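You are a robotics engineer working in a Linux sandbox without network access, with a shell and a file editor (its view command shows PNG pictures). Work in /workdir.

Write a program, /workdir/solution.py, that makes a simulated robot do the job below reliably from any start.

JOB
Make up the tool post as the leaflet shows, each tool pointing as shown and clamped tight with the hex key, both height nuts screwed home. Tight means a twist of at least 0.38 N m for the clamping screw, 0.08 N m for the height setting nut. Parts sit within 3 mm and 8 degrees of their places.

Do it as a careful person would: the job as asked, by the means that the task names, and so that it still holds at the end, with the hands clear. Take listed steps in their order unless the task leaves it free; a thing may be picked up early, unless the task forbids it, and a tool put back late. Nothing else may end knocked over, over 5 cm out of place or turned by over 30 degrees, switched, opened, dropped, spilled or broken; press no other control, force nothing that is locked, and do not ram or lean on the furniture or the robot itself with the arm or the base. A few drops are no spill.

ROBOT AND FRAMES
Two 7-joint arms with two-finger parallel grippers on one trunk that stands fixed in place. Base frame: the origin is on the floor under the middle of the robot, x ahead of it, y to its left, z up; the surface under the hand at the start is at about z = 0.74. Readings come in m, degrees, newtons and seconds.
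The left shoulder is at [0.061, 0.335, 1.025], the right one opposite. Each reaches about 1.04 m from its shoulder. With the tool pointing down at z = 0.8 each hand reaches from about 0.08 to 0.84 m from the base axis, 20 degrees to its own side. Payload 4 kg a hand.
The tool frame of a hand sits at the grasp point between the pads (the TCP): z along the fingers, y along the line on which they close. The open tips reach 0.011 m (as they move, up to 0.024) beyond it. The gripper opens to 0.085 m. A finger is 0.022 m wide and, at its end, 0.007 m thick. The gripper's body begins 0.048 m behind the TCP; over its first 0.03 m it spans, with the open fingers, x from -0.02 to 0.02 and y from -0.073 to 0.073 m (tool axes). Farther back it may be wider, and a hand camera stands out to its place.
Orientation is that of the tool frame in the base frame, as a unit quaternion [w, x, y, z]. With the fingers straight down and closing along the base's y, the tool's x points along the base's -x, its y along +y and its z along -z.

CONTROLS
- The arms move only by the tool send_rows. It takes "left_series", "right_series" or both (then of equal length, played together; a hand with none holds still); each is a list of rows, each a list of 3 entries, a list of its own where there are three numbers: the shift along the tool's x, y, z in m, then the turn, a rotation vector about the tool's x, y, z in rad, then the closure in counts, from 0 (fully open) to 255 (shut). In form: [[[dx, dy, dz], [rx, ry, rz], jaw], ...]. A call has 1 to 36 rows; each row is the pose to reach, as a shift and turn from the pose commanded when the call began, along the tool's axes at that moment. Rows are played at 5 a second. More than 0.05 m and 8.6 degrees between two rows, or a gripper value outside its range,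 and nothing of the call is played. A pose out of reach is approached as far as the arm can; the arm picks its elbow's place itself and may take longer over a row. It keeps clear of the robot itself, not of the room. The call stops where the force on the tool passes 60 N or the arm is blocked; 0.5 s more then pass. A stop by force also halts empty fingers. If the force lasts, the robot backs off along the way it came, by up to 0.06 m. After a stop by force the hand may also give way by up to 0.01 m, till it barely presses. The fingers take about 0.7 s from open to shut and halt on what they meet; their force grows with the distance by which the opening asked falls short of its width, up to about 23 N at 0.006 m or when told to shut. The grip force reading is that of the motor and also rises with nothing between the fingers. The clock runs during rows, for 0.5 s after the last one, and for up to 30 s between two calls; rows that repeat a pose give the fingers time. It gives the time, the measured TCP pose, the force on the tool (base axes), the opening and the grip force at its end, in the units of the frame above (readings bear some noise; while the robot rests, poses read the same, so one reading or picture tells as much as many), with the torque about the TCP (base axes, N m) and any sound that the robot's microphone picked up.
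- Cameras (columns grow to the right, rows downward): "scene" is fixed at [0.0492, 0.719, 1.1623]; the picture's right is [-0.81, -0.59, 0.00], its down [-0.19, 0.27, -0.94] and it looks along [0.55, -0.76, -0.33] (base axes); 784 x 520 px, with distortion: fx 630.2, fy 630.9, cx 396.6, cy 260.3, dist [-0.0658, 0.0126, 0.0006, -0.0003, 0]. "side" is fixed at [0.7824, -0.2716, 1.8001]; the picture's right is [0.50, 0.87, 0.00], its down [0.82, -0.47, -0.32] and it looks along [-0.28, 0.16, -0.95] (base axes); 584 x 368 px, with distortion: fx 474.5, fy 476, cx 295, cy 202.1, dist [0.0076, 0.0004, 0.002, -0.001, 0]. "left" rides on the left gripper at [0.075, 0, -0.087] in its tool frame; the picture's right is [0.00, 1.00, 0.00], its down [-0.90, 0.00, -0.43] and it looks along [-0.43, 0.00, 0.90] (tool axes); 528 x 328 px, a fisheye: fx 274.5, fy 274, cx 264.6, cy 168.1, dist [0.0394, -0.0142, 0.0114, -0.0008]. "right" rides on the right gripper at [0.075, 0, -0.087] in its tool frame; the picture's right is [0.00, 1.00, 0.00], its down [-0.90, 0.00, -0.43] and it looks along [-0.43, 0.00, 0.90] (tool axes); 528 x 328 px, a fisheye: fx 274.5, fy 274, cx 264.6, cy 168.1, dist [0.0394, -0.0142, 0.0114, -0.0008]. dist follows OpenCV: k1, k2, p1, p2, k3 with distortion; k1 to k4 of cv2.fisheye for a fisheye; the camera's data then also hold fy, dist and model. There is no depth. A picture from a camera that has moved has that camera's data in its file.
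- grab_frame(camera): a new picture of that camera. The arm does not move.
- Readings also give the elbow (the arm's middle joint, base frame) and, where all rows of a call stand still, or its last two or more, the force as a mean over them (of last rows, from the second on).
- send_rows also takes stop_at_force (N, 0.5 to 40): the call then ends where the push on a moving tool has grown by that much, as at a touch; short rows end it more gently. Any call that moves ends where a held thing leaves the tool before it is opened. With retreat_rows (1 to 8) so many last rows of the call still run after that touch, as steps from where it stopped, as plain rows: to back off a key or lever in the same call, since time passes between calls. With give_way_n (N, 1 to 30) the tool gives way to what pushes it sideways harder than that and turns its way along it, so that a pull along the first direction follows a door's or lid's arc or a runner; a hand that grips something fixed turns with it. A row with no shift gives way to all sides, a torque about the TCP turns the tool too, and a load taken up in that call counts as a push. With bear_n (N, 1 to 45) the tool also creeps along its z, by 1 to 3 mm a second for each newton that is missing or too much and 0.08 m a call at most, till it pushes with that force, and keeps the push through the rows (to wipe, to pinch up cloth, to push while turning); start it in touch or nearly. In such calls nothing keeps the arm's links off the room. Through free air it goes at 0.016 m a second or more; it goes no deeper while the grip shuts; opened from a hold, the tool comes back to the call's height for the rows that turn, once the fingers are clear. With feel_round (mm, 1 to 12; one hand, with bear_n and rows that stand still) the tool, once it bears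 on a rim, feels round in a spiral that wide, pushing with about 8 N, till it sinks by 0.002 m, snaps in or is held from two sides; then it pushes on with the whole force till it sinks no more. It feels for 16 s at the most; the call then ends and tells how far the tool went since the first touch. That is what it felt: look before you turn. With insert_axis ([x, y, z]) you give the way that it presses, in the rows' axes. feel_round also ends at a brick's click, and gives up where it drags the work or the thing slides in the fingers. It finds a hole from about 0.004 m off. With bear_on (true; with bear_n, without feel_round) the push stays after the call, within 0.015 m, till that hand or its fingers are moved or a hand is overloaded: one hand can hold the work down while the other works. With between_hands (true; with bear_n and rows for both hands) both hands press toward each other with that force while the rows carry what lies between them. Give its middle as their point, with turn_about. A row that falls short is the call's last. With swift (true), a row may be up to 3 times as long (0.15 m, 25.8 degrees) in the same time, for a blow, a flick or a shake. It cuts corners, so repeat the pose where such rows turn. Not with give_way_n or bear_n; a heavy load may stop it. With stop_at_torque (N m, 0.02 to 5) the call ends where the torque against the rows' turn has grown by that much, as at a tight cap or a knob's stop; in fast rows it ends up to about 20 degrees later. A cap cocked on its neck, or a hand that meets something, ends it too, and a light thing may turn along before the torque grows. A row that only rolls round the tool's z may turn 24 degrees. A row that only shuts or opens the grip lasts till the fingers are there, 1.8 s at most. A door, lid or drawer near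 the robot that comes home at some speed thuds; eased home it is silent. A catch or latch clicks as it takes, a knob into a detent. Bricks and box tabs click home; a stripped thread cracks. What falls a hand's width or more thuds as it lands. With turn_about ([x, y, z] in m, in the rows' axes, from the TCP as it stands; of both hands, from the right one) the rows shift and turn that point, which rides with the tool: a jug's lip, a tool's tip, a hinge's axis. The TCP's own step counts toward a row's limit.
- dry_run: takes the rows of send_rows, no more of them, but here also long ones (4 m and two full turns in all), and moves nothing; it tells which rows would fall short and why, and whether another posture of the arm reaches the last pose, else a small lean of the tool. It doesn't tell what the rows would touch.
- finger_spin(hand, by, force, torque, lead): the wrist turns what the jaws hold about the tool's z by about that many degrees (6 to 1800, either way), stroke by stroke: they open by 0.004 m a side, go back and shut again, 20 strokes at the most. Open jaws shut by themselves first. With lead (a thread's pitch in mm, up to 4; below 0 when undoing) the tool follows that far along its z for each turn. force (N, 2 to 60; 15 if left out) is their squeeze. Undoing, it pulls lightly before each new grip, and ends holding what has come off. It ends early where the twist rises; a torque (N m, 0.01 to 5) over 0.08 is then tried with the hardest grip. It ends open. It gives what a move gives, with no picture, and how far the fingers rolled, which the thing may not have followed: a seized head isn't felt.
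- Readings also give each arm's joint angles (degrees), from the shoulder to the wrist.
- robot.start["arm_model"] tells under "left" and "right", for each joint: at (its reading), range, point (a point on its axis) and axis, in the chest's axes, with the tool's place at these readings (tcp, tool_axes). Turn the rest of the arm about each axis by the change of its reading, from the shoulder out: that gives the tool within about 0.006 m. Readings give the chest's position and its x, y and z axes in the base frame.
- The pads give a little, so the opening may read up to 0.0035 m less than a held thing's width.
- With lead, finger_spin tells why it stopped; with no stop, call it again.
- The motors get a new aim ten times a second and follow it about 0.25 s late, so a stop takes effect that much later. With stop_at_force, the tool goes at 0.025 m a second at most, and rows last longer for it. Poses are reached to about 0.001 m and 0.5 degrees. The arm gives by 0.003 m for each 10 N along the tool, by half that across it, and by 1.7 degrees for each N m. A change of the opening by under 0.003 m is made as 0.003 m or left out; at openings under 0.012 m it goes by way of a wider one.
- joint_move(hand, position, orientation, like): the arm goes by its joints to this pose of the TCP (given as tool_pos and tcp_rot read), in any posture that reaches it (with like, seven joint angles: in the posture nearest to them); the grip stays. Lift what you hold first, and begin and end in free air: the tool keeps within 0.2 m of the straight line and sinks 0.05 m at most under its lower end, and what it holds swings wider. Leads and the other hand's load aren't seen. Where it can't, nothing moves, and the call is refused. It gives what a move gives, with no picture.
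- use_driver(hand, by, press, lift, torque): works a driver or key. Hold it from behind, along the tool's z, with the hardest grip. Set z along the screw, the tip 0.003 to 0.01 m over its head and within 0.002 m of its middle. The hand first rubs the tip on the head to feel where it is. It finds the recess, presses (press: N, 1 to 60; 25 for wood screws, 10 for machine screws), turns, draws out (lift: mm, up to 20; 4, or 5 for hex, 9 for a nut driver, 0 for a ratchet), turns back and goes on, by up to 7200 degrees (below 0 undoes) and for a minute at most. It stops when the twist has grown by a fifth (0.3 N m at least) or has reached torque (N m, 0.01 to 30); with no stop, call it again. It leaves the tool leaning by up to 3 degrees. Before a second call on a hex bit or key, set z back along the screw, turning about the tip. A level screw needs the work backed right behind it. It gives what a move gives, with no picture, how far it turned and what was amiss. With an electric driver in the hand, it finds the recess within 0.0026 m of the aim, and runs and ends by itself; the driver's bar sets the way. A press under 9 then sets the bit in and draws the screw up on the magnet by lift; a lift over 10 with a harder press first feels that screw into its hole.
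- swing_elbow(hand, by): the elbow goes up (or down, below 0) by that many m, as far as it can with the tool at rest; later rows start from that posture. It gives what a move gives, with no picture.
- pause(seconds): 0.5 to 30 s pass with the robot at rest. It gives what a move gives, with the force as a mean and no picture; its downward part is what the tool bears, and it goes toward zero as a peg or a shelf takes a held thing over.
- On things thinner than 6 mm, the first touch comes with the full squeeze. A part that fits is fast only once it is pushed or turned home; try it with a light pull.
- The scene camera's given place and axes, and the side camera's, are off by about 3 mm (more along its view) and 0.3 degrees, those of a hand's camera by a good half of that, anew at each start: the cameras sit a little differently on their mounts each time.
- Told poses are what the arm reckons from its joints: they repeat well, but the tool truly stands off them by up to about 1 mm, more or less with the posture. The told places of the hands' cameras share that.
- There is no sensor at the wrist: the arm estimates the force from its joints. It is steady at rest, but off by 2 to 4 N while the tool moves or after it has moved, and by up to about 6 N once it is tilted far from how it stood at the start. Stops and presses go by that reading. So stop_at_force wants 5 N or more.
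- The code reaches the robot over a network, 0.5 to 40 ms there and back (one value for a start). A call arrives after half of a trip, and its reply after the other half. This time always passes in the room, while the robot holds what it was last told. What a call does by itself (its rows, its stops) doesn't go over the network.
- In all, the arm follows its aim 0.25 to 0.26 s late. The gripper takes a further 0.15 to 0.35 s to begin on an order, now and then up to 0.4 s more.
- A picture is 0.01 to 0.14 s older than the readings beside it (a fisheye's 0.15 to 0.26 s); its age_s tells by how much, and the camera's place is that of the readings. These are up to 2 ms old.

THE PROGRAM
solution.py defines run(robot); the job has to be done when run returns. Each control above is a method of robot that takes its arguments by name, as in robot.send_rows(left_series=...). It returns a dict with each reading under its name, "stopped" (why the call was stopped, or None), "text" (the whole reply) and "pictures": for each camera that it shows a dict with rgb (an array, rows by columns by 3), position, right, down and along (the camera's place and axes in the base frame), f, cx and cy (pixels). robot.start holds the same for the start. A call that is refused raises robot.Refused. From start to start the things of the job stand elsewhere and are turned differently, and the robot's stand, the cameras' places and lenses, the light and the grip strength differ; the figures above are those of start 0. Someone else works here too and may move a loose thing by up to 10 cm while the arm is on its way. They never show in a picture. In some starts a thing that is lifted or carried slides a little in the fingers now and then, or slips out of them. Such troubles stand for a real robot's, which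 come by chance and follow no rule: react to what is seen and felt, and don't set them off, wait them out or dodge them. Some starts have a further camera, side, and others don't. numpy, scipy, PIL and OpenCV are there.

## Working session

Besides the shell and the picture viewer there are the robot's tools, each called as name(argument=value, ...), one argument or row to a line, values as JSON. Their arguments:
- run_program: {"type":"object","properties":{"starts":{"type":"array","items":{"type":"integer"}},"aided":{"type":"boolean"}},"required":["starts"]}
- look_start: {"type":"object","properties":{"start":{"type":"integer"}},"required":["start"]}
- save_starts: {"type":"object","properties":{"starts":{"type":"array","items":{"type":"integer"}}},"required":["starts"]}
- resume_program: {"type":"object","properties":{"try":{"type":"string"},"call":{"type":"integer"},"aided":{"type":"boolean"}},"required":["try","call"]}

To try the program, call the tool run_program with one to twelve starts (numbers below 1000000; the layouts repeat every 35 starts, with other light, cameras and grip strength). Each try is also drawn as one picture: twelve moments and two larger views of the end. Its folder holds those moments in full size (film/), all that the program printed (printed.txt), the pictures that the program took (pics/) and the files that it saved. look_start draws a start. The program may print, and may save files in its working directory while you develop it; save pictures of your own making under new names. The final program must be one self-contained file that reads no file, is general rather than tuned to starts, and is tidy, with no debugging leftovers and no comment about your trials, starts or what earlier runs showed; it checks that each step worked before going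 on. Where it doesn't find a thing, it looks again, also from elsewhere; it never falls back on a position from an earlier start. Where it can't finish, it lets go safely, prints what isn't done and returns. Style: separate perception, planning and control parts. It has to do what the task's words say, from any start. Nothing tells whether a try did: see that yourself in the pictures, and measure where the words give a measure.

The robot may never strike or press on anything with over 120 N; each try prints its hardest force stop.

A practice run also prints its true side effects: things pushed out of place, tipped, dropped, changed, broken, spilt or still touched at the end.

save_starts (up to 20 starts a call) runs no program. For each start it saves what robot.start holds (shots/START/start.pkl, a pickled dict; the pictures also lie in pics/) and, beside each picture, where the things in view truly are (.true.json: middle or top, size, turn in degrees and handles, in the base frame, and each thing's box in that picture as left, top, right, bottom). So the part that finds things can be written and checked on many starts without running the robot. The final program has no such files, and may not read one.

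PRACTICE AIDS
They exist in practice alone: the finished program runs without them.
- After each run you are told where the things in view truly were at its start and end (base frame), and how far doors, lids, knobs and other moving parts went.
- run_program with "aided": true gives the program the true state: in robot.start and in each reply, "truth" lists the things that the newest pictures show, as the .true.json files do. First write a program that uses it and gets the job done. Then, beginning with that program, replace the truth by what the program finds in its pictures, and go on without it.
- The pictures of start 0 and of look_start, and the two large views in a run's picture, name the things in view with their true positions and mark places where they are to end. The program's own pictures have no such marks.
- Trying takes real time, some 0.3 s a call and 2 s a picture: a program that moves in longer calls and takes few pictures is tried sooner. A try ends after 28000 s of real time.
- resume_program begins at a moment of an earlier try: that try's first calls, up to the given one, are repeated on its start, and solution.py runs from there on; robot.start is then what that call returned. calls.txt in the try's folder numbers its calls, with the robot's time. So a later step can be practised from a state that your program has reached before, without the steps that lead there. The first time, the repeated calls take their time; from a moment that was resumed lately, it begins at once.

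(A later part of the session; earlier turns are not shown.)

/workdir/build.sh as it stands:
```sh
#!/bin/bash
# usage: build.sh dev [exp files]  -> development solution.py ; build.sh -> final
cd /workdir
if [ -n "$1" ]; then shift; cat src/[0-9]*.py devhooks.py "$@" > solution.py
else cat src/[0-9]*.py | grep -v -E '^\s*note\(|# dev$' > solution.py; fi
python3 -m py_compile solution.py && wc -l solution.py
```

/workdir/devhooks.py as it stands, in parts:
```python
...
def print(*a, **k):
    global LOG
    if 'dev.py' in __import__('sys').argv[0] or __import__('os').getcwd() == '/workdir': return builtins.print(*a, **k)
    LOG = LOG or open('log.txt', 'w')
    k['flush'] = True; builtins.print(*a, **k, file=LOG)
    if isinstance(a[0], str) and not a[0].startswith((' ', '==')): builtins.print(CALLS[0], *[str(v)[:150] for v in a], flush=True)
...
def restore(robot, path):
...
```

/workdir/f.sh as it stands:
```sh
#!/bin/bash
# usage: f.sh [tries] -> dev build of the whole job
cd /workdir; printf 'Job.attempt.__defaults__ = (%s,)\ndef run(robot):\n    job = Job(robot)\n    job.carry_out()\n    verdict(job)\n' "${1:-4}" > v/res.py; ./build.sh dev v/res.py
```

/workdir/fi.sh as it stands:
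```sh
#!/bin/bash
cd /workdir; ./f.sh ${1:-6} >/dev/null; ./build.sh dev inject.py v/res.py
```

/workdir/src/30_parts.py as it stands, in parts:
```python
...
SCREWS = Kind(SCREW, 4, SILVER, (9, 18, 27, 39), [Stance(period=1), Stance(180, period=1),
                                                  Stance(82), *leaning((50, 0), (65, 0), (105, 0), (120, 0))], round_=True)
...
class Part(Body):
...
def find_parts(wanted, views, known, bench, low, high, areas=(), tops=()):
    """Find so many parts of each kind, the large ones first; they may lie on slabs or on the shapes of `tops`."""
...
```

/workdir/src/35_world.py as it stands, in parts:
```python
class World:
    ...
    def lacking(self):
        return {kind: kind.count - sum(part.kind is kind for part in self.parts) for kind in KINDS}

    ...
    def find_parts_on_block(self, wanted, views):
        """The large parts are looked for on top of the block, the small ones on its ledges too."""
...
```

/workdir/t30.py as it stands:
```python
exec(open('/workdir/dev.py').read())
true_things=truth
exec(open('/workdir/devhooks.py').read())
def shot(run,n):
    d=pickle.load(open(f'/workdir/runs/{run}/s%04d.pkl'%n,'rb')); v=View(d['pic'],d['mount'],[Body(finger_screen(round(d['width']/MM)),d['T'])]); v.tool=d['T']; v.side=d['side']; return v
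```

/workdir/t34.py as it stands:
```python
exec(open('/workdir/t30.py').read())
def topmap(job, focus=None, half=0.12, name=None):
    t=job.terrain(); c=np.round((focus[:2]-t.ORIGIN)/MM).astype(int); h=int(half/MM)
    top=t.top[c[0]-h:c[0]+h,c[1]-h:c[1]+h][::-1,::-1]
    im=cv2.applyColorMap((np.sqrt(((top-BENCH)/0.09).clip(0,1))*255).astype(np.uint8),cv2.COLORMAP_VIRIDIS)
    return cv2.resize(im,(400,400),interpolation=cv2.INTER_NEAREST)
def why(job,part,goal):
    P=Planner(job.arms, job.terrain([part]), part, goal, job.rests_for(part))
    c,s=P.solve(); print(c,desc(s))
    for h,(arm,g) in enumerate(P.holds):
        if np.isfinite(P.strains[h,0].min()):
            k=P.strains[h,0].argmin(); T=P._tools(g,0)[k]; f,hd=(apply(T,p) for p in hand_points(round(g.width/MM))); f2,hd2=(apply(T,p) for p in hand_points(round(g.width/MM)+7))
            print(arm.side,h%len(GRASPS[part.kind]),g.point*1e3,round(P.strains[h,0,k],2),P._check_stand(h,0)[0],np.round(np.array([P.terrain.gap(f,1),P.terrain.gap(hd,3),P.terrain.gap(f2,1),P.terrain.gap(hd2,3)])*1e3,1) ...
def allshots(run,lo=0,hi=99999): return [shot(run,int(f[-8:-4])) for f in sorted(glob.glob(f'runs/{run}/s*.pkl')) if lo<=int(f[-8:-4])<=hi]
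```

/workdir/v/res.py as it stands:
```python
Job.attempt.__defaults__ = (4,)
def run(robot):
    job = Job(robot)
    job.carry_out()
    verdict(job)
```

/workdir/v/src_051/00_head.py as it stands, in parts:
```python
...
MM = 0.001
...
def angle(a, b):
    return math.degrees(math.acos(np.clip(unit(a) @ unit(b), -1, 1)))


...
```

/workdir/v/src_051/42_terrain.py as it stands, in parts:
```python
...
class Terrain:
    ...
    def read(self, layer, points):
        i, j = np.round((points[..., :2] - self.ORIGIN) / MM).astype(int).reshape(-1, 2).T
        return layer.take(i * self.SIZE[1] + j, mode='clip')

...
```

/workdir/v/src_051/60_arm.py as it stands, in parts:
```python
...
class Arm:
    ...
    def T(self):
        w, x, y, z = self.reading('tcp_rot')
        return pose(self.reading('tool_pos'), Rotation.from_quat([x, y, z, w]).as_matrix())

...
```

```bash
cd /workdir && cat src/80_fitting.py
```

```text
# ======================================================================================================
# The job
# ======================================================================================================

class Seat:
    """The place of a part in the block's frame, as the leaflet shows it; a turn by `period` degrees leaves it the same."""

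    def __init__(self, kind, side, position, yaw=0, period=360):
        self.kind, self.side = kind, side
        self.poses = [pose(np.array(position) * MM, rot(Z, yaw + more)) for more in range(0, 360, period)]
        self.T = self.poses[0]
        row = '' if kind is not SCREWS else 'far ' if position[0] > 0 else 'near '
        self.name = f'the {row}{"left" if side > 0 else "right"} {kind.name}'


# Of two screws, that one comes first whose turning drags the tool against the back of its slot.
SEATS = [*[Seat(PLUNGERS, side, (0, side * 41, 46), -90 * side) for side in BOTH],
         *[Seat(SPINDLES, side, (0, side * 21, 48), 30, 60) for side in BOTH],
         *[Seat(HOLDERS, side, (0, side * 60, 30.3), 90 * side) for side in BOTH],
         *[Seat(TOOLS, side, (side * 8, side * 67.3, 39), 90 - 90 * side) for side in BOTH],
         *[Seat(SCREWS, side, (x, side * 68.5, 52), 0, 30) for side in BOTH for x in (-26 * side, 26 * side)],
         *[Seat(NUTS, side, (0, side * 56, 76.5), 0, 30) for side in BOTH]]
SPINDLE_SEATS, SCREW_SEATS = ([seat for seat in SEATS if seat.kind is kind] for kind in (SPINDLES, SCREWS))

HOLDER_TOP = 30.3 + HOLDER_HEIGHT
SCREW_SINK, NUT_SINK, THREAD = 0.0075, 0.0073, 1.25    # how far each runs down its thread; the pitch in millimetres


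class Fitter(Porter):
    """Putting each kind of part in its seat."""

    def place(self, seat):
        return self.world.block.T @ seat.T

    def fetch(self, seat, via, leads=None, height=0.0):
        """Get hold of a part for a seat; gives the arm, and the pose in the block's frame that the part is to take."""
        part = self.spare(seat.kind, self.place(seat)[:3, 3] + seat.side * 0.2 * Y)
        block = self.world.block.T
        places = [shifted(block @ T, height * Z) for T in seat.poses]
        step = self.bring(part, Goal(places, leads or fitting_leads(seat.kind), block[:3, :3] @ via))
        return step.arm, shifted(inverse(block) @ step.T, -height * Z)

    def line_up(self, arm, T):
        """Bring the held part to a pose in the block's frame, and take a last look at both."""
        self.go(arm, arm.carrying(self.world.block.T @ T))
        view = arm.look()
        self.sight(view)
        self.gauge(arm, view)

    def insert(self, arm, T, out, mouth, depth, spiral, play=0.0015):
        """Slide the held part towards the pose T, against the direction `out` (both in the block's frame).

        It meets its hole at the distance `mouth` from there, and has to get to the distance `depth`.
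        """
        self.line_up(arm, shifted(T, (mouth + 0.009) * out))
        place, out = self.world.block.T @ T, self.world.block.T[:3, :3] @ out
        start = arm.carrying(shifted(place, (mouth + 0.003) * out))
        arm.glide(start, step=0.005, rest=2)

        def short():
            return (arm.held.T - place)[:3, 3] @ out - depth

        arm.move(-short() * out, step=0.003, stop_at_force=7)
        note('insert', (inverse(self.world.block.T) @ arm.held.T)[:3, 3] / MM, short() / MM)
        for _ in range(2):
            if short() > play:
                arm.play([arm.T] * 10, bear_n=8, feel_round=spiral, insert_axis=(-out @ arm.T[:3, :3]).tolist())
                note('felt', (inverse(self.world.block.T) @ arm.held.T)[:3, 3] / MM, short() / MM)
            if short() > play:
                arm.push(shifted(arm.T, -short() * out), 10)
        if short() > play:
            arm.move((mouth + 0.009 - depth - short()) * out, step=0.004)
            raise Trouble(f'the {arm.held.kind.name} did not go in')

    def let_go(self, arm, seat, T, slack=SLACK):
        part = arm.held
        arm.release(slack)
        part.seat, part.T = seat, self.world.block.T @ T
        return part

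    def examine(self, arm, part, shift_mm, facing=None, shape=None, spot=None):
        """Look at a fitted part, or at that `shape` of it; gives the view, and its shift from the seat in the block's frame."""
        views = self.close_views(arm, part.middle if spot is None else apply(part.T, spot), 1, 0.16, facing)
        if not views:
            raise Trouble(f'the {part.kind.name} cannot be looked at')
        self.sight(views[0])
        body = Body(shape or part.shape, part.T)
        refit(body, views, shift_mm, 1, self.world.bodies([part]), (6, 4, 2.5, 1.5), slack=0.1)
        part.T, part.match = body.T, body.match
        error = (inverse(self.world.block.T) @ part.T - part.seat.T)[:3, 3]
        note('examine', error / MM, part.match, view=views[0], bodies=[body, *self.world.bodies([part])])
        return views[0], error

    def fitted(self, seat):
        return next((part for part in self.world.parts if part.seat is seat), None)

    def presume_seated(self, part):
        """A part that has left the fingers at its seat may have dropped into it."""
        seat = next((seat for seat in SEATS if seat.kind is part.kind and not self.fitted(seat)), None)
        if seat and not part.seat and np.linalg.norm((part.T - self.place(seat))[:2, 3]) < 0.015:
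            part.seat, part.T = seat, self.place(seat)

    def fit_plunger(self, seat):
        out = seat.side * Y
        if not self.fitted(seat):
            arm, T = self.fetch(seat, 0.017 * out)
            self.insert(arm, T, out, 0.02, 0.012, 3, play=0.002)
            arm.push(shifted(arm.T, -0.005 * self.world.block.T[:3, :3] @ out), 6, step=0.002)
            note('deeper', (inverse(self.world.block.T) @ arm.held.T)[:3, 3] / MM, arm.force)
            self.let_go(arm, seat, T)
            arm.move(self.world.block.T[:3, :3] @ out * 0.022)
        self.press_flush(self.fitted(seat))

    def press_flush(self, plunger):
        """Push a plunger home with the side of the shut fingers, and see that it fills its hole."""
        block, side = self.world.block.T, plunger.seat.side
        out, face = side * block[:3, 1], apply(block, np.array([0, side * 50.9, 48]) * MM)
        arm = self.arm_near(face)
        goal = self.upright(arm, face + 0.032 * out, 0, [heading(out), heading(-out)])
        self.go(arm, goal, 0.0)
        proud = arm.push(shifted(goal, -0.023 * out), 8) - 0.002
        note('flush', proud / MM, arm.force)
        arm.glide(goal, step=0.01)
        plunger.T = self.place(plunger.seat)
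        view, _ = self.examine(arm, plunger, 0.3, out)
        warmth = view.sample(view.tint, view.project(apply(plunger.T, PLUNGER_FACE))[None])[0, :, 1].mean()
        note('warmth', warmth)
        if warmth < 0.25:
            raise Missing(plunger)
        if proud > 0.0015:
            raise Trouble('the plunger stands proud')

    def fit_spindle(self, seat):
        arm = self.arm_near(self.place(seat)[:3, 3])
        if not self.fitted(seat):
            arm, T = self.fetch(seat, 0.035 * Z)
            self.insert(arm, T, Z, 0.0276, arm.grasp.lead[2, 3], 3, play=0.002)
            self.let_go(arm, seat, T)
            arm.move(0.03 * Z)
        spindle = self.fitted(seat)
        view, _ = self.examine(arm, spindle, 1, Z)
        if spindle.match < 0.42:
            raise Missing(spindle)
        if self.fitted(SEATS[-1]) and FORCE: self.square_up(spindle)    # dev
        if abs(find_turn(view, self.place(seat))) > 3.5:
            self.square_up(spindle)

    def square_up(self, spindle):
        """Feel for the flats of a spindle's head, and turn them as the leaflet shows."""
        place = self.place(spindle.seat)
        arm = self.arm_near(place[:3, 3])
        square = self.upright(arm, apply(place, 0.037 * Z), 0.021, [heading(place[:3, 0]) + a for a in range(0, 360, 60)], [spindle])
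        self.go(arm, shifted(square, 0.02 * Z), 0.021)
        arm.push(square, 10)
        for turn in (0, 16, -16, 30, 8, -8, 23, -23):
            arm.glide(turned(square, rot(Z, turn), square[:3, 3]))
            arm.set_jaw(SHUT)
            on_flats = 0.012 < arm.width < 0.0146
            note('square', turn, arm.width / MM)
            if on_flats:
                arm.glide(square, turn=4, rest=2)
            arm.set_jaw(jaw_for(0.021))
            if on_flats:
                break
        arm.move(0.02 * Z)
        if not on_flats:
            raise Trouble('the spindle could not be turned square')

    def fit_holder(self, seat):
        if not self.fitted(seat):
            arm, T = self.fetch(seat, 0.047 * Z)
            self.insert(arm, T, Z, 0.0457, 0.006, 3, play=0.003)
            self.let_go(arm, seat, T, 0.01)
            arm.move(0.02 * Z)
        stud = apply(self.place(seat), np.array([STUD_X, 0, 55]) * MM)
        height = self.feel_height(self.arm_near(stud), stud, 12)
        if height < -0.003:
            raise Missing(self.fitted(seat))
        if height > 0.002:
            raise Trouble('the holder has not slid home')

    def fit_tool(self, seat):
        if not self.fitted(seat):
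            self.slot_tool(seat)
        tool = self.fitted(seat)
        arm = self.arm_near(self.place(seat)[:3, 3])
        beyond = -0.5 * MM
        for play in (0.0022, 0.0025, 0.0028):
            self.nudge_tool(arm, tool, beyond)
            view, error = self.examine(arm, tool, (2.5, 1.5, 0.3), Z, TOOL_ENDS, INSERT[0])
            note('insert shows', insert_shows(tool, [view], ()))
            if tool.match < 0.3 or insert_shows(tool, [view], ()) < 0:
                raise Missing(tool)
            if np.linalg.norm(error) < play:
                return
            beyond += np.clip(-error[0] - 1.5 * MM, 0, 2 * MM)
        raise Trouble('the tool does not lie in its place')

    def bed_tool(self, arm, T):
        """Press the held tool on its holder's top, which lays it level in the fingers and tells how high it hangs."""
        along = arm.grasp.point[0] * X
        bed = pose(np.array([-30, np.sign(T[1, 3]) * 71, HOLDER_TOP]) * MM, T[:3, :3]) @ pose(-along)
        self.go(arm, self.world.block.T @ shifted(bed, 0.035 * Z) @ arm.grasp.T)
        view = arm.look()
        self.sight(view)
        self.gauge(arm, view)
        bed = self.world.block.T @ bed
        slid = apply(arm.grasp.T @ arm.grip, arm.grasp.point)[0] - along[0]
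        arm.glide(shifted(bed @ arm.grasp.T, 0.012 * Z), step=0.008)
        left = arm.push(shifted(bed @ arm.grasp.T, -0.004 * Z), 8, step=0.003)
        note('bed', left / MM - 4, slid / MM, arm.force)
        rise = arm.T[2, 3] - (bed @ arm.grasp.T)[2, 3]
        arm.grip = arm.first_grip = inverse(arm.grasp.T) @ pose([slid, 0, -rise])
        arm.move(0.004 * Z, step=0.002)
        if not 0.002 < left < 0.009:
            arm.move(0.03 * Z)
            self.lay_aside(arm.held)
            raise Trouble('the tool has slid in the fingers')
        return slid

    def slot_tool(self, seat):
        """Swing a tool sideways into its slot, held towards the end that faces the robot; that end goes in first."""
        end = -seat.side
        leads = {grasp: lead for grasp, lead in fitting_leads(TOOLS).items() if grasp.point[0] * end > 0}
        arm, T = self.fetch(seat, np.array([32, seat.side * 8, 63]) * MM, leads)
        slid = self.bed_tool(arm, T)
        lead = shifted(arm.grasp.lead, slid * X)
        pivot = (0.042 * end - 0.008 - lead[0, 3]) * X

        def aside(out, yaw, rise=0.0):
            swung = shifted(lead @ turned(np.eye(4), rot(Z, -end * yaw), pivot), np.array([0, out, rise]) * MM)
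            return arm.carrying(self.world.block.T @ T @ swung)

        width, clear = arm.width, aside(21, 8, 32)
        arm.glide(clear, step=0.008, turn=3)
        for rise in (0, 0.9, -0.9):
            arm.glide(aside(19, 8, rise), step=0.008, rest=2)
            left = arm.push(aside(9, 8, rise), 9)
            if left < 0.002:
                left = arm.push(aside(-0.3, -0.7, rise), 9)
            note('slot', rise, left / MM, (inverse(self.world.block.T) @ arm.held.T)[:3, 3] / MM, arm.width / MM, arm.force)
            if arm.distance(aside(-0.3, -0.7, rise)) < 0.002 and arm.width < width + 0.0006:
                self.let_go(arm, seat, T @ pose(lead[0, 3] * X))
                arm.move(0.035 * Z)
                return
            arm.glide(aside(19, 8, rise), step=0.005)
        arm.glide(clear, step=0.008)
        raise Trouble('the tool did not go into its slot')

    def nudge_tool(self, arm, tool, beyond):
        """Push a tool along its slot, away from the robot, to its place or a little beyond.

        Its square end is pushed with the shut fingers, steering it against the back of the slot; its point is caught in
        a gap between them.
        """
        block, seat = self.world.block.T, tool.seat
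        end, y, gap, steer = (-45.8, 67.8, 0.0, -3) if seat.side > 0 else (-56.8, -67.5, 0.005, 0)
        behind, way = max(0.0, (seat.T - inverse(block) @ tool.T)[0, 3]), block[:3, :3] @ level(steer)
        edge = block @ pose(np.array([end, y, 44]) * MM + beyond * X, rot(Z, steer) @ rot(Y, -10) @ DOWN)
        edge = edge @ pose(np.array([11, 0, -tip_reach(0)]) * MM)
        goal, back = min([edge, edge @ pose(rotation=rot(Z, 180))], key=arm.reach.strain), -(behind + 0.011) * way
        self.go(arm, shifted(goal, back + 0.02 * Z), gap)
        if arm.push(shifted(goal, back), 10, step=0.01) < 0.003:
            arm.push(goal, 10)
            tool.T = shifted(self.place(seat), (arm.T - goal)[:3, 3] @ block[:3, 0] * block[:3, 0])
        note('nudged', (arm.T - goal)[:3, 3] / MM, arm.force, arm.width / MM)
        arm.play([shifted(arm.T, -0.008 * way + z * Z) for z in (0, 0.01, 0.025)])

    def fit_screw(self, seat):
        height = None
        if not self.fitted(seat):
            arm, T = self.fetch(seat, 0.017 * Z, height=SCREW_SINK + MM)
            self.insert(arm, T, Z, 0.0157, SCREW_SINK - MM, 2.5, play=0.003)
            self.let_go(arm, seat, T)
            height = SCREW_SINK
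        self.run_down(self.fitted(seat), height, 0.0045, lead=1.0)

    def fit_nut(self, seat):
        height = None
        if not self.fitted(seat):
            arm, T = self.fetch(seat, 0.013 * Z, height=NUT_SINK)
            self.start_nut(arm, T)
            self.let_go(arm, seat, T)
            height = NUT_SINK - MM
        self.run_down(self.fitted(seat), height, 0.007, lead=THREAD, torque=0.17)

    def start_nut(self, arm, T):
        """Set the held nut on its stud and turn it until the thread holds against a light pull."""
        self.line_up(arm, shifted(T, 0.02 * Z))
        place = self.world.block.T @ T
        for _ in range(3):
            goal = arm.carrying(shifted(place, (NUT_SINK + 0.005) * Z))
            arm.glide(goal, step=0.005)
            arm.play([turned(goal, rot(Z, turn), place[:3, 3]) for turn in np.linspace(0, arm.roll + 150, 36)[1:]])
            arm.move(-0.007 * Z, step=0.002, stop_at_force=6)
            start = arm.T
            arm.play([shifted(turned(start, rot(Z, -8 * k), place[:3, 3]), 1.3 * MM * max(0.0, 1 - k / 18) * level(50 * k))
                      for k in range(1, 37)], bear_n=5)
            seated, before = arm.T, arm.force
            arm.move(0.004 * Z, step=0.001, stop_at_force=7)
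            rise = arm.T[2, 3] - seated[2, 3]
            note('nut', (inverse(self.world.block.T) @ seated @ arm.grip)[:3, 3] / MM, rise / MM, before, arm.force)
            if rise < 0.003:
                return
            arm.move(0.012 * Z)
            self.gauge(arm)
        raise Trouble('the nut did not catch its thread')

    def stand_up(self, arm, width):
        """A loose screw leans in its hole; two grips a quarter turn apart set it upright."""
        arm.set_jaw(SHUT)
        arm.set_jaw(jaw_for(width))
        arm.glide(turned(arm.T, rot(arm.T[:3, 2], -math.copysign(90, arm.roll)), arm.T[:3, 3]), rest=1)

    def run_down(self, part, height, depth, **options):
        """Spin a screw or a nut down with the finger tips, `depth` below its top, until it bears.

        `height` is how far it has to go, if that is known.
        """
        length = part.shape.corners[:, 2].max()
        for _ in range(4):
            top, stopped = apply(self.place(part.seat), length * Z), None
            arm = self.arm_near(top)
            if height is not None:
                loose = part.kind is SCREWS and height > 0.006
                width = GRASPS[part.kind][0].width + SLACK * (1 + loose)
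                grip = self.upright(arm, top + (height - depth) * Z, width, but=[part])
                there = [a for a in self.arms if angle(a.T[:3, 2], -Z) < 5 and a.distance(grip) < 0.004]
                if there:
                    arm = there[0]
                else:
                    self.go(arm, shifted(grip, 0.02 * Z), width)
                    self.sight(arm.look())
                    top, before = apply(self.place(part.seat), length * Z), top
                    arm.push(shifted(grip, top - before), 8)
                if loose:
                    self.stand_up(arm, width)
                stopped = next(filter(None, (arm.twirl(1500, **options) for _ in range(4))), None)
                arm.move(0.02 * Z)
            height = self.feel_height(arm, top)
            if height < -0.003:
                raise Missing(part)
            slipped_off = part.kind is SCREWS and 'shut on nothing' in (stopped or '') and height < 0.0008
            if slipped_off or stopped and 'nothing' not in stopped and height < 0.0015:
                part.snug = True
                return
        raise Trouble(f'the {part.kind.name} did not run down its thread')
```

```bash
cd /workdir && cat src/84_key.py src/86_shove.py src/60_arm.py
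```

```text
KEY_DOWN = pose(rotation=rot(Y, 90)) @ pose([-0.0327, 0, -0.0917])    # the key, standing on its short end
SOCKET_DEPTH, LEVER = 0.0047, 0.055
TIGHT = 0.7    # N m on the key; well over what is asked for, as the arm feels it only roughly


class Tightener(Fitter):
    """Work with the hex key."""

    key_used = False

    def head(self, seat):
        return apply(self.place(seat), 0.028 * Z)

    def key_poses(self, seat, height):
        return [pose(self.head(seat) + height * Z, rot(Z, yaw)) @ KEY_DOWN for yaw in range(0, 360, 15)]

    def can_drive(self, arm, seat, shift=0.0):
        return arm.reach.slack(pose(self.head(seat) + 0.065 * Z + shift, DOWN)) > 0.011

    def take_key(self, arm, seat):
        key = self.spare(KEYS, self.head(seat))
        if self.other(arm).held is key and self.other(arm).grasp is GRASPS[KEYS][0]:
            self.return_key()
        if not self.key_used:
            self.inspect(self.arm_near(key.middle), key)
            self.world.note_key_home(key)
            self.key_used = True
        self.bring(key, Goal(self.key_poses(seat, 0.005), fitting_leads(KEYS), 0.015 * Z, arm))

    def return_key(self):
        key, home = self.spare(KEYS, self.world.block.middle), self.world.key_home

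        def at_home():
            return np.linalg.norm(apply(key.T - home, KEY.corners), axis=1).max() < 0.025

        if key not in self.loose() or not at_home():
            step = self.bring(key, Goal([home], resting_leads(KEYS)))
            self.put_down(step.arm, step.T)
        self.inspect(self.arm_near(key.middle), key)
        if not at_home():
            raise Trouble('the key does not lie in its place')

    def tighten(self, seat):
        """Each screw falls to the arm that is nearer to the block if that one reaches it, so the key seldom changes hands."""
        if not (self.fitted(seat) and self.fitted(seat).snug):
            if any(arm.held and arm.held.kind is KEYS for arm in self.arms):
                self.return_key()
            self.fit_screw(seat)
        arm = self.arm_near(self.world.home[:3, 3])
        if not all(self.can_drive(arm, s) for s in SCREW_SEATS if s.side == seat.side):
            arm = self.arm_near(self.head(seat))
        self.take_key(arm, seat)
        key, axis = arm.held, self.engage(arm, seat)
        arm.glide(turned(arm.T, rot(Z, 4), axis), turn=2, rest=2)
        self.stand_key(arm, axis)
        tool = key.T @ arm.grasp.T
        self.grip_key(arm, key, turned(tool, rot(tool[:3, 1], -math.degrees(LEVER / 0.27)), axis + 0.3 * Z))
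        twist = self.wrench(arm, axis)
        self.stand_key(arm, axis)
        self.withdraw_key(arm, key, axis)
        if twist < TIGHT:
            raise Trouble('the key did not get the screw tight')

    def aim_key(self, arm, seat):
        """Find a screw's head and the key's tip by sight, and their heights by a touch on the head's rim.

        Gives the head, and the tip in the tool frame. Two pictures a quarter turn apart show how far the camera is off.
        """
        tools = [T @ arm.grasp.T for T in self.key_poses(seat, 0.02)]
        tool, views = tools[np.argmin(abs(arm.reach.posture(tools)[2] + 20))], []
        for turn in (0, 90):
            self.go(arm, turned(tool, rot(Z, turn), tool[:3, 3]))
            views.append(arm.look())
        self.sight(views[1])
        heads = [find_head(view, self.place(seat)) for view in views]
        if heads[0] is None or heads[1] is None:
            self.fitted(seat).snug = False
            raise Missing(self.fitted(seat))
        tip = find_key_tip(views, apply(inverse(arm.grasp.T) @ inverse(KEY_DOWN), np.zeros(3)))
        if tip is not None and arm.width < arm.grasp.width + 0.0008:
            error = np.r_[np.linalg.solve((views[1].tool - views[0].tool)[:2, :2], (heads[1] - heads[0])[:2]), 0]
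            head, tip = heads[1] - arm.T[:3, :3] @ error, tip - error
            rim = shifted(arm.T, head + 0.004 * arm.T[:3, 1] - apply(arm.T, tip))
            arm.glide(shifted(rim, 0.008 * Z), step=0.006)
            arm.push(shifted(rim, -0.007 * Z), 5, step=0.002)
            longer, ray = (arm.T - rim)[2, 3], tip - CAMERA[:3, 3]
            note('rim', longer / MM, 'error', error / MM, (head - self.head(seat)) / MM, (tip + longer * ray / ray[2]) / MM)
            arm.move(0.002 * Z)
            if abs(longer) < 0.005:
                return head, tip + longer * ray / ray[2]
        arm.move(0.02 * Z)
        self.set_down(arm)

    def engage(self, arm, seat):
        """Press the key's short end on a screw and roll it, in widening circles, until it sinks in; gives the head.

        Each lap ends with a little way back, which frees a key that has caught in the mouth of the socket.
        """
        head, tip = self.aim_key(arm, seat)
        start = shifted(arm.T, head - apply(arm.T, tip))
        for height in (0.002, 0.0003):
            arm.glide(shifted(start, height * Z), step=0.002, rest=1)
        width = arm.width
        for lap in range(23):
            aim = shifted(start, (arm.T - start)[2, 3] * Z)
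            radius = (0.6 + 0.4 * (lap // 8)) * MM
            arm.play([shifted(turned(aim, rot(Z, -8 * lap - turn), head), radius * level(60 * k + 25 * lap) * (k < 12))
                      for k, turn in enumerate([*range(1, 13), 10, 8])], bear_n=5)
            sunk = head - apply(arm.T, tip)
            note('lap', lap, sunk / MM, arm.force, arm.width / MM, arm.reading('moment')[2])
            if arm.width > width + 0.0005:
                arm.glide(turned(arm.T, rot(Z, 12), head), turn=2)
                break
            if sunk[2] > 0.002:
                return head
        arm.move(0.02 * Z, step=0.004)
        raise Trouble('the key did not get into the screw')

    def stand_key(self, arm, axis):
        """Let go of the key, which stays standing in its screw."""
        key = arm.held
        key.T = pose(axis - SOCKET_DEPTH * Z, rot(Z, heading(np.cross(arm.T[:3, 1], -Z)))) @ KEY_DOWN
        arm.release()

    def grip_key(self, arm, key, tool):
        arm.glide(tool, step=0.01, rest=2)
        taken = arm.take(key, GRASPS[KEYS][0])
        note('key grip', arm.width / MM, arm.force)
        if not taken:
            arm.release()
            arm.move(0.03 * Z)
            raise Missing(key)

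    def withdraw_key(self, arm, key, axis):
        """See how the key leans in its screw, take it squarely by the bend again, and draw it out."""
        arm.move(0.025 * Z)
        tip, across = axis - SOCKET_DEPTH * Z, key.T[:3, 1]
        views = [view for sign in BOTH for view in self.close_views(arm, key.middle, 1, 0.16, unit(sign * across + 0.3 * Z))]
        fits = [Part(KEYS, turned(key.T, rot(Z, yaw) @ rot(across, lean), tip)) for yaw in (-6, 0, 6) for lean in (0, -4)]
        for fit in fits:
            refit(fit, views, 1.5, 2, self.world.bodies([key]), (6, 4, 2.5, 1.5))
        best = max(fits, key=lambda fit: fit.match)
        note('standing', (apply(best.T @ inverse(KEY_DOWN), np.zeros(3)) - tip) / MM, np.degrees(rotvec((inverse(key.T) @ best.T)[:3, :3])), best.match, view=views[0], bodies=[best])
        key.T, tip = best.T, apply(best.T @ inverse(KEY_DOWN), np.zeros(3))
        if best.match < KEYS.seen:
            raise Missing(key)
        tool = key.T @ GRASPS[KEYS][0].T
        tool = turned(tool, spin(swing(tool[:3, 1], tool[:3, 1] * [1, 1, 0])), tool[:3, 3])
        self.go(arm, shifted(tool, 0.03 * Z), 0.018)
        self.grip_key(arm, key, tool)
        arm.grip = arm.first_grip = inverse(arm.grasp.T)
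        arm.glide(turned(arm.T, spin(swing(arm.T[:3, 2], -Z)), tip), turn=1.5)
        for turn in (0, 3, -6, 3):
            arm.glide(turned(arm.T, rot(Z, turn), tip), turn=2)
            if not arm.move(0.012 * Z, step=0.002, stop_at_force=9):
                break
        arm.move(0.012 * Z)

    def wrench(self, arm, axis):
        """Turn the key by its long arm until the screw holds against it; gives the twist that was felt."""
        start, width, idle = arm.T, arm.width, arm.force
        for turn in range(2, 76, 2):
            arm.glide(turned(start, rot(Z, -turn), axis), turn=1.5, rest=2)
            pried = np.clip((arm.width - width) / 0.0015, 0, 1)
            twist = np.cross(arm.T[:3, 3] - axis, arm.force - idle)[2] + pried * 0.018 * arm.reading('grasp_force')
            note('wrench', turn, twist, arm.force - idle, arm.width / MM, arm.reading('moment')[2])
            if twist > TIGHT or arm.roll > 172 or np.linalg.norm((arm.force - idle)[:2]) > 18:
                break
        for _ in range(8):
            arm.glide(turned(arm.T, rot(Z, 3), axis), turn=2, rest=2)
            note('ease', np.cross(arm.T[:3, 3] - axis, arm.force - idle)[2], arm.force - idle, arm.width / MM)
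            if np.cross(arm.T[:3, 3] - axis, arm.force - idle)[2] < 0.12:
                break
        return twist


GIVE = 0.012    # by how much the arm lags behind while it slides the block


class Mover(Tightener):
    """Drawing the block within reach of an upright hand, and putting it back."""

    rest_home = None

    def shove(self, body, face, distance, width, tilt, depth=0.0):
        """Slide a body along the x axis of `face` with two fingers, which bear on it at that pose `depth` above their tips."""
        way = np.sign(distance)
        bearing = pose(np.array([-11 * way, 0, tip_reach(width / MM)]) * MM - depth * Z)
        touch = face @ pose(rotation=rot(Y, -tilt) @ DOWN) @ inverse(bearing)
        back, terrain = -way * 0.008 * face[:3, 0], self.terrain([body])
        choices = [(arm, shifted(touch @ pose(rotation=rot(Z, turn)), back)) for arm in self.arms for turn in (0, 180)]
        arm, start = min(choices, key=lambda choice: min(terrain.crowding(choice[1], width), 20) + sum(
            choice[0].reach.strain(shifted(choice[1], shift)) for shift in (0.03 * Z, distance * face[:3, 0])))
        self.go(arm, shifted(start, 0.03 * Z), width)
        if arm.push(start, 10, step=0.01) > 0.003:
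            arm.move(0.03 * Z)
            raise Trouble(f'something is in the way of the hand by the {body.shape.name}')
        arm.glide(shifted(start, distance * face[:3, 0] - back), step=0.004, rest=5)
        note('shoved', arm.force, (arm.T - start)[:3, 3] / MM, distance / MM)
        moved = (arm.T - start)[:3, 3] @ face[:3, 0] - way * 0.008
        arm.move(2 * back + 0.004 * Z, step=0.005)
        arm.move(0.04 * Z)
        return arm, shifted(body.T, moved * face[:3, 0])

    def shove_block(self, distance):
        world = self.world
        face = world.block.T @ pose(np.array([41.9, 0, BLOCK_TOP] if distance < 0 else [-41.9, 0, 52]) * MM)
        arm, T = self.shove(world.block, face, distance + math.copysign(GIVE, distance), 0.05, 22, 0.022 * (distance < 0))
        world.move_block(T)
        self.find_block_again(T[:3, 3])

    def shove_rest(self, distance):
        """Slide the key's rest, with the key on it, square to its long sides."""
        world, rest = self.world, self.world.rest
        across = rest.T @ pose(rotation=rot(Z, 90 * np.sign(rest.T[0, 1])))
        arm, T = self.shove(rest, across @ pose([-0.035 * np.sign(distance), 0, 0.003]), distance, 0.05, 0)
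        for part in self.loose():
            if overlap(part, rest) > -0.003:
                part.T = T @ inverse(rest.T) @ part.T
        if world.key_home is not None:
            world.key_home = T @ inverse(rest.T) @ world.key_home
        rest.T = T
        refit(rest, self.close_views(arm, rest.middle, 2, 0.22), (4, 4, 0.1), (0, 0, 3), world.bodies([rest]), (9, 6, 3, 1.5))
        note('rest', (rest.T - T)[:3, 3] / MM, rest.match)

    def shortfall(self):
        """By how much the block stands too far off."""
        for pull in np.arange(0, 0.2, 0.003):
            shift = -pull * self.world.block.T[:3, 0]
            if all(any(self.can_drive(arm, seat, shift) for arm in self.arms) for seat in SCREW_SEATS):
                return pull
        raise Trouble('the block is out of reach')

    def draw_in(self):
        world = self.world
        for _ in range(4):
            if not self.shortfall():
                return
            pull = max(self.shortfall() + 0.008, 0.012)
            zone = [Body(BLOCK, world.block.T @ pose(-d * X)) for d in np.arange(pull + 0.015, -0.03, -0.02)]
            push = self.rest_shift(zone[0])
            if push:
                zone += [Body(REST, shifted(world.rest.T, d * X)) for d in (-push - 0.01, 0.03)]
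            for part in self.loose():
                if part.kind is not KEYS and not outside(apply(part.T, part.shape.skin), zone, 0.01).all():
                    self.lay_aside(part, zone)
            if push:
                self.rest_home = world.rest.T if self.rest_home is None else self.rest_home
                self.shove_rest(-push)
            self.shove_block(-pull)
        raise Trouble('the block did not come within reach')

    def rest_shift(self, block):
        """How far the key's rest has to give way to the block."""
        rest = self.world.rest
        if rest is None:
            return 0.0
        corners = apply(inverse(block.T) @ rest.T, REST.skin)
        reach = corners[abs(corners[:, 1]) < 0.09, 0].max(initial=-1) + 0.06
        room = apply(rest.T, REST.corners)[:, 0].min() - self.world.front + 0.015
        return min(reach + 0.005, room) if reach > 0.008 else 0.0

    def push_back(self):
        world = self.world
        for _ in range(3):
            distance = (inverse(world.block.T) @ world.home)[0, 3]
            if distance < 0.02:
                break
            self.shove_block(distance)
        if self.rest_home is not None and np.linalg.norm((self.rest_home - world.rest.T)[:3, 3]) > 0.02:
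            self.shove_rest(np.linalg.norm((self.rest_home - world.rest.T)[:3, 3]))
# ======================================================================================================
# Control
# ======================================================================================================

SHUT = 255


class Trouble(Exception):
    """A step did not go as planned; it may be tried again after a new look."""


class Missing(Trouble):
    """A part is not where it was last seen, or has left the fingers."""

    def __init__(self, part):
        super().__init__(f'a {part.kind.name} is not where it should be')
        self.part = part


def jaw_for(width):
    return int(np.clip(round((0.0853 - width) / 0.000335), 0, SHUT))


class Arm:
    """One arm with its gripper and camera. Every move starts from the measured pose."""

    def __init__(self, robot, side, readings):
        self.robot, self.side, self.readings = robot, side, readings
        self.sign = 1 if side == 'left' else -1
        self.reach = Reach(robot.start['arm_model'][side], np.array(robot.start['chest position']))
        self.stand = pose([0.42, self.sign * 0.52, 1.05], rot(Z, self.sign * 130) @ DOWN)    # out of the other's way
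        self.mount = np.eye(4)
        self.jaw = jaw_for(self.width)
        self.held = None          # the part in the fingers
        self.grasp = None         # the way it is held
        self.grip = None          # its pose in the tool frame
        self.first_grip = None    # that pose as the fingers shut, or after the last slide

    def reading(self, name):
        return self.readings[f'{self.side}_{name}']

    @property
    def T(self):
        w, x, y, z = self.reading('tcp_rot')
        return pose(self.reading('tool_pos'), Rotation.from_quat([x, y, z, w]).as_matrix())

    @property
    def width(self):
        return self.reading('width')

    @property
    def force(self):
        return np.array(self.reading('force'))

    @property
    def roll(self):
        return self.reach.roll_sign * self.reading('joint angles')[6]

    def distance(self, T):
        return np.linalg.norm((self.T - T)[:3, 3])

    def carrying(self, T):
        """The pose of the tool that puts the held part at T."""
        return T @ inverse(self.grip)

    def call(self, control, **arguments):
        try:
            reply = getattr(self.robot, control)(**arguments)
        except self.robot.Refused as refusal:
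            raise Trouble(f'{control} was refused: {refusal}') from None
        self.readings.update(reply)
        if self.held:
            self.held.T = self.T @ self.grip
            if self.width < 0.4 * self.grasp.width or 'left the tool' in (reply['stopped'] or ''):
                part = self.held
                self.release()
                raise Missing(part)
        return reply

    def rows(self, poses):
        back = inverse(self.T)
        return [[(back @ T)[:3, 3].tolist(), rotvec((back @ T)[:3, :3]).tolist(), self.jaw] for T in poses]

    def play(self, poses, **options):
        """Run through the poses; tells why the arm was stopped, if it was."""
        for first in range(0, len(poses), 36):
            if first and self.distance(poses[first - 1]) > 0.004:
                return 'the arm fell short'
            stopped = self.call('send_rows', **{f'{self.side}_series': self.rows(poses[first:first + 36])}, **options)['stopped']
            if stopped:
                return stopped
        return None

    def glide(self, goal, step=0.045, turn=7.5, rest=0, **options):
        return self.play(self.reach.line(self.T, goal, self.roll, step, turn)[0] + [goal] * rest, **options)

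    def move(self, shift, step=0.01, **options):
        return self.glide(shifted(self.T, shift), step, **options)

    def push(self, goal, force, step=0.004):
        """Move on to a pose until something firm resists; gives the distance that is left."""
        left = np.inf
        for _ in range(4):
            stopped = self.glide(goal, step, 2, stop_at_force=force)
            before, left = left, self.distance(goal)
            if not stopped and left < 0.0015 or left > before - MM:
                break
        return left

    def travel(self, goal, terrain, width=None):
        """Go to a pose by a free way and come to rest there; once up, the fingers take the given opening."""
        if self.reading('joint angles')[5] < 0:
            self.untangle()
        route = plan_route(self, goal, terrain, width)
        if route is None:
            raise Trouble('there is no free way for the hand')
        for stop in route:
            if (np.abs(stop - self.T).max() > 0.002 or stop is goal) and self.glide(stop, rest=2 * (stop is goal)):
                raise Trouble('the hand met something on its way')
            if width is not None:
                self.jaw = jaw_for(width)
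        if width is not None and abs(self.width - width) > 0.002:
            self.set_jaw(self.jaw)
        if self.distance(goal) > 0.004 or np.abs(self.T - goal)[:3, :3].max() > 0.04:
            self.untangle()
            raise Trouble('the hand did not get to its place')

    def untangle(self):
        """Raise the hand while the wrist rolls back from its end; then go aside by the joints, in the usual posture."""
        for _ in range(5):
            if self.T[2, 3] < BENCH + 0.24:
                self.play([shifted(self.T, k * np.array([-0.004, 0, 0.015])) @ pose(rotation=rot(Z, -7 * k * np.sign(self.roll)))
                           for k in range(1, 5)])
        x, y, z, w = Rotation.from_matrix(self.stand[:3, :3]).as_quat().tolist()
        self.call('joint_move', hand=self.side, position=self.stand[:3, 3].tolist(), orientation=[w, x, y, z],
                  like=[-20, 20, 0, 90, 0, 70, 0])

    def set_jaw(self, jaw):
        self.jaw = jaw
        self.call('send_rows', **{f'{self.side}_series': [[[0, 0, 0], [0, 0, 0], jaw]]})

    def take(self, part, grasp):
        """Shut the fingers on a part; tells whether they have met something of its width."""
        self.set_jaw(SHUT)
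        if -0.0035 < self.width - grasp.width < 0.0028:
            self.held, self.grasp = part, grasp
            self.grip = self.first_grip = inverse(self.T) @ part.T
        return self.held is part

    def release(self, slack=SLACK):
        self.held = None
        self.set_jaw(jaw_for(self.width + slack))

    def twirl(self, degrees, **options):
        """Turn what is between the fingers, stroke by stroke; tells why that stopped, if it did."""
        self.held = None
        stopped = self.call('finger_spin', hand=self.side, by=degrees, **options)['stopped']
        self.jaw = jaw_for(self.width)
        return stopped

    def view(self, picture):
        view = View(picture, self.mount, [Body(finger_screen(round(self.width / MM)), self.T)])
        view.arm, view.tool = self, self.T
        return view

    def look(self):
        return self.view(self.robot.grab_frame(camera=self.side)['pictures'][self.side])
```

```bash
cd /workdir && cat > t86.py <<'EOF'
exec(open('/workdir/t34.py').read())
import resource
Part.snug=False
CASES=[('051_start25/c0546',567,581,[0.621,-0.057,0.813])]
for state,lo,hi,true in CASES:
    true=np.array(true); job=restore(None,state); w=job.world; views=allshots(state.split('/')[0],lo,hi)
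    print([(np.round(b.middle,3),b.seat and b.seat.name) for b in w.parts if b.kind is SCREWS])
    w.parts=[b for b in w.parts if not(b.kind is SCREWS and np.linalg.norm((b.middle-true)[:2])<0.03)]
    print(state,len(views),{k.name:n for k,n in w.lacking().items() if n})
    t=time.process_time()
    f=w.find_parts_on_block(w.lacking(),views) if true[2]>0.8 else w.find_parts(w.lacking(),views,true-0.13,true+0.13)
    print('  %.1f s'%(time.process_time()-t),[(p.kind.name,np.round((p.middle-true)/MM,1),round(p.match,2),round(angle(p.T[:3,2],Z))) for p in f], resource.getrusage(resource.RUSAGE_SELF).ru_maxrss//1024)
EOF
python3 t86.py
```

```text
[(array([ 0.58, -0.42,  0.77]), None), (array([ 0.62, -0.34,  0.75]), None), (array([0.61, 0.24, 0.75]), None), (array([ 0.63, -0.05,  0.81]), 'the near left screw')]
051_start25/c0546 5 {'screw': 1}
  20.7 s [('screw', array([ 0.9,  1. , -0.5]), np.float64(0.65), 82)] 128
```

```bash
cd /workdir && rm -rf v/src_052 && cp -r src v/src_052 && ./fi.sh 8 && df -h /workdir | tail -1 && du -sh runs
```

```text
3470 solution.py
/dev/vda        252G   12G   70G  14% /
9.7G	runs
```

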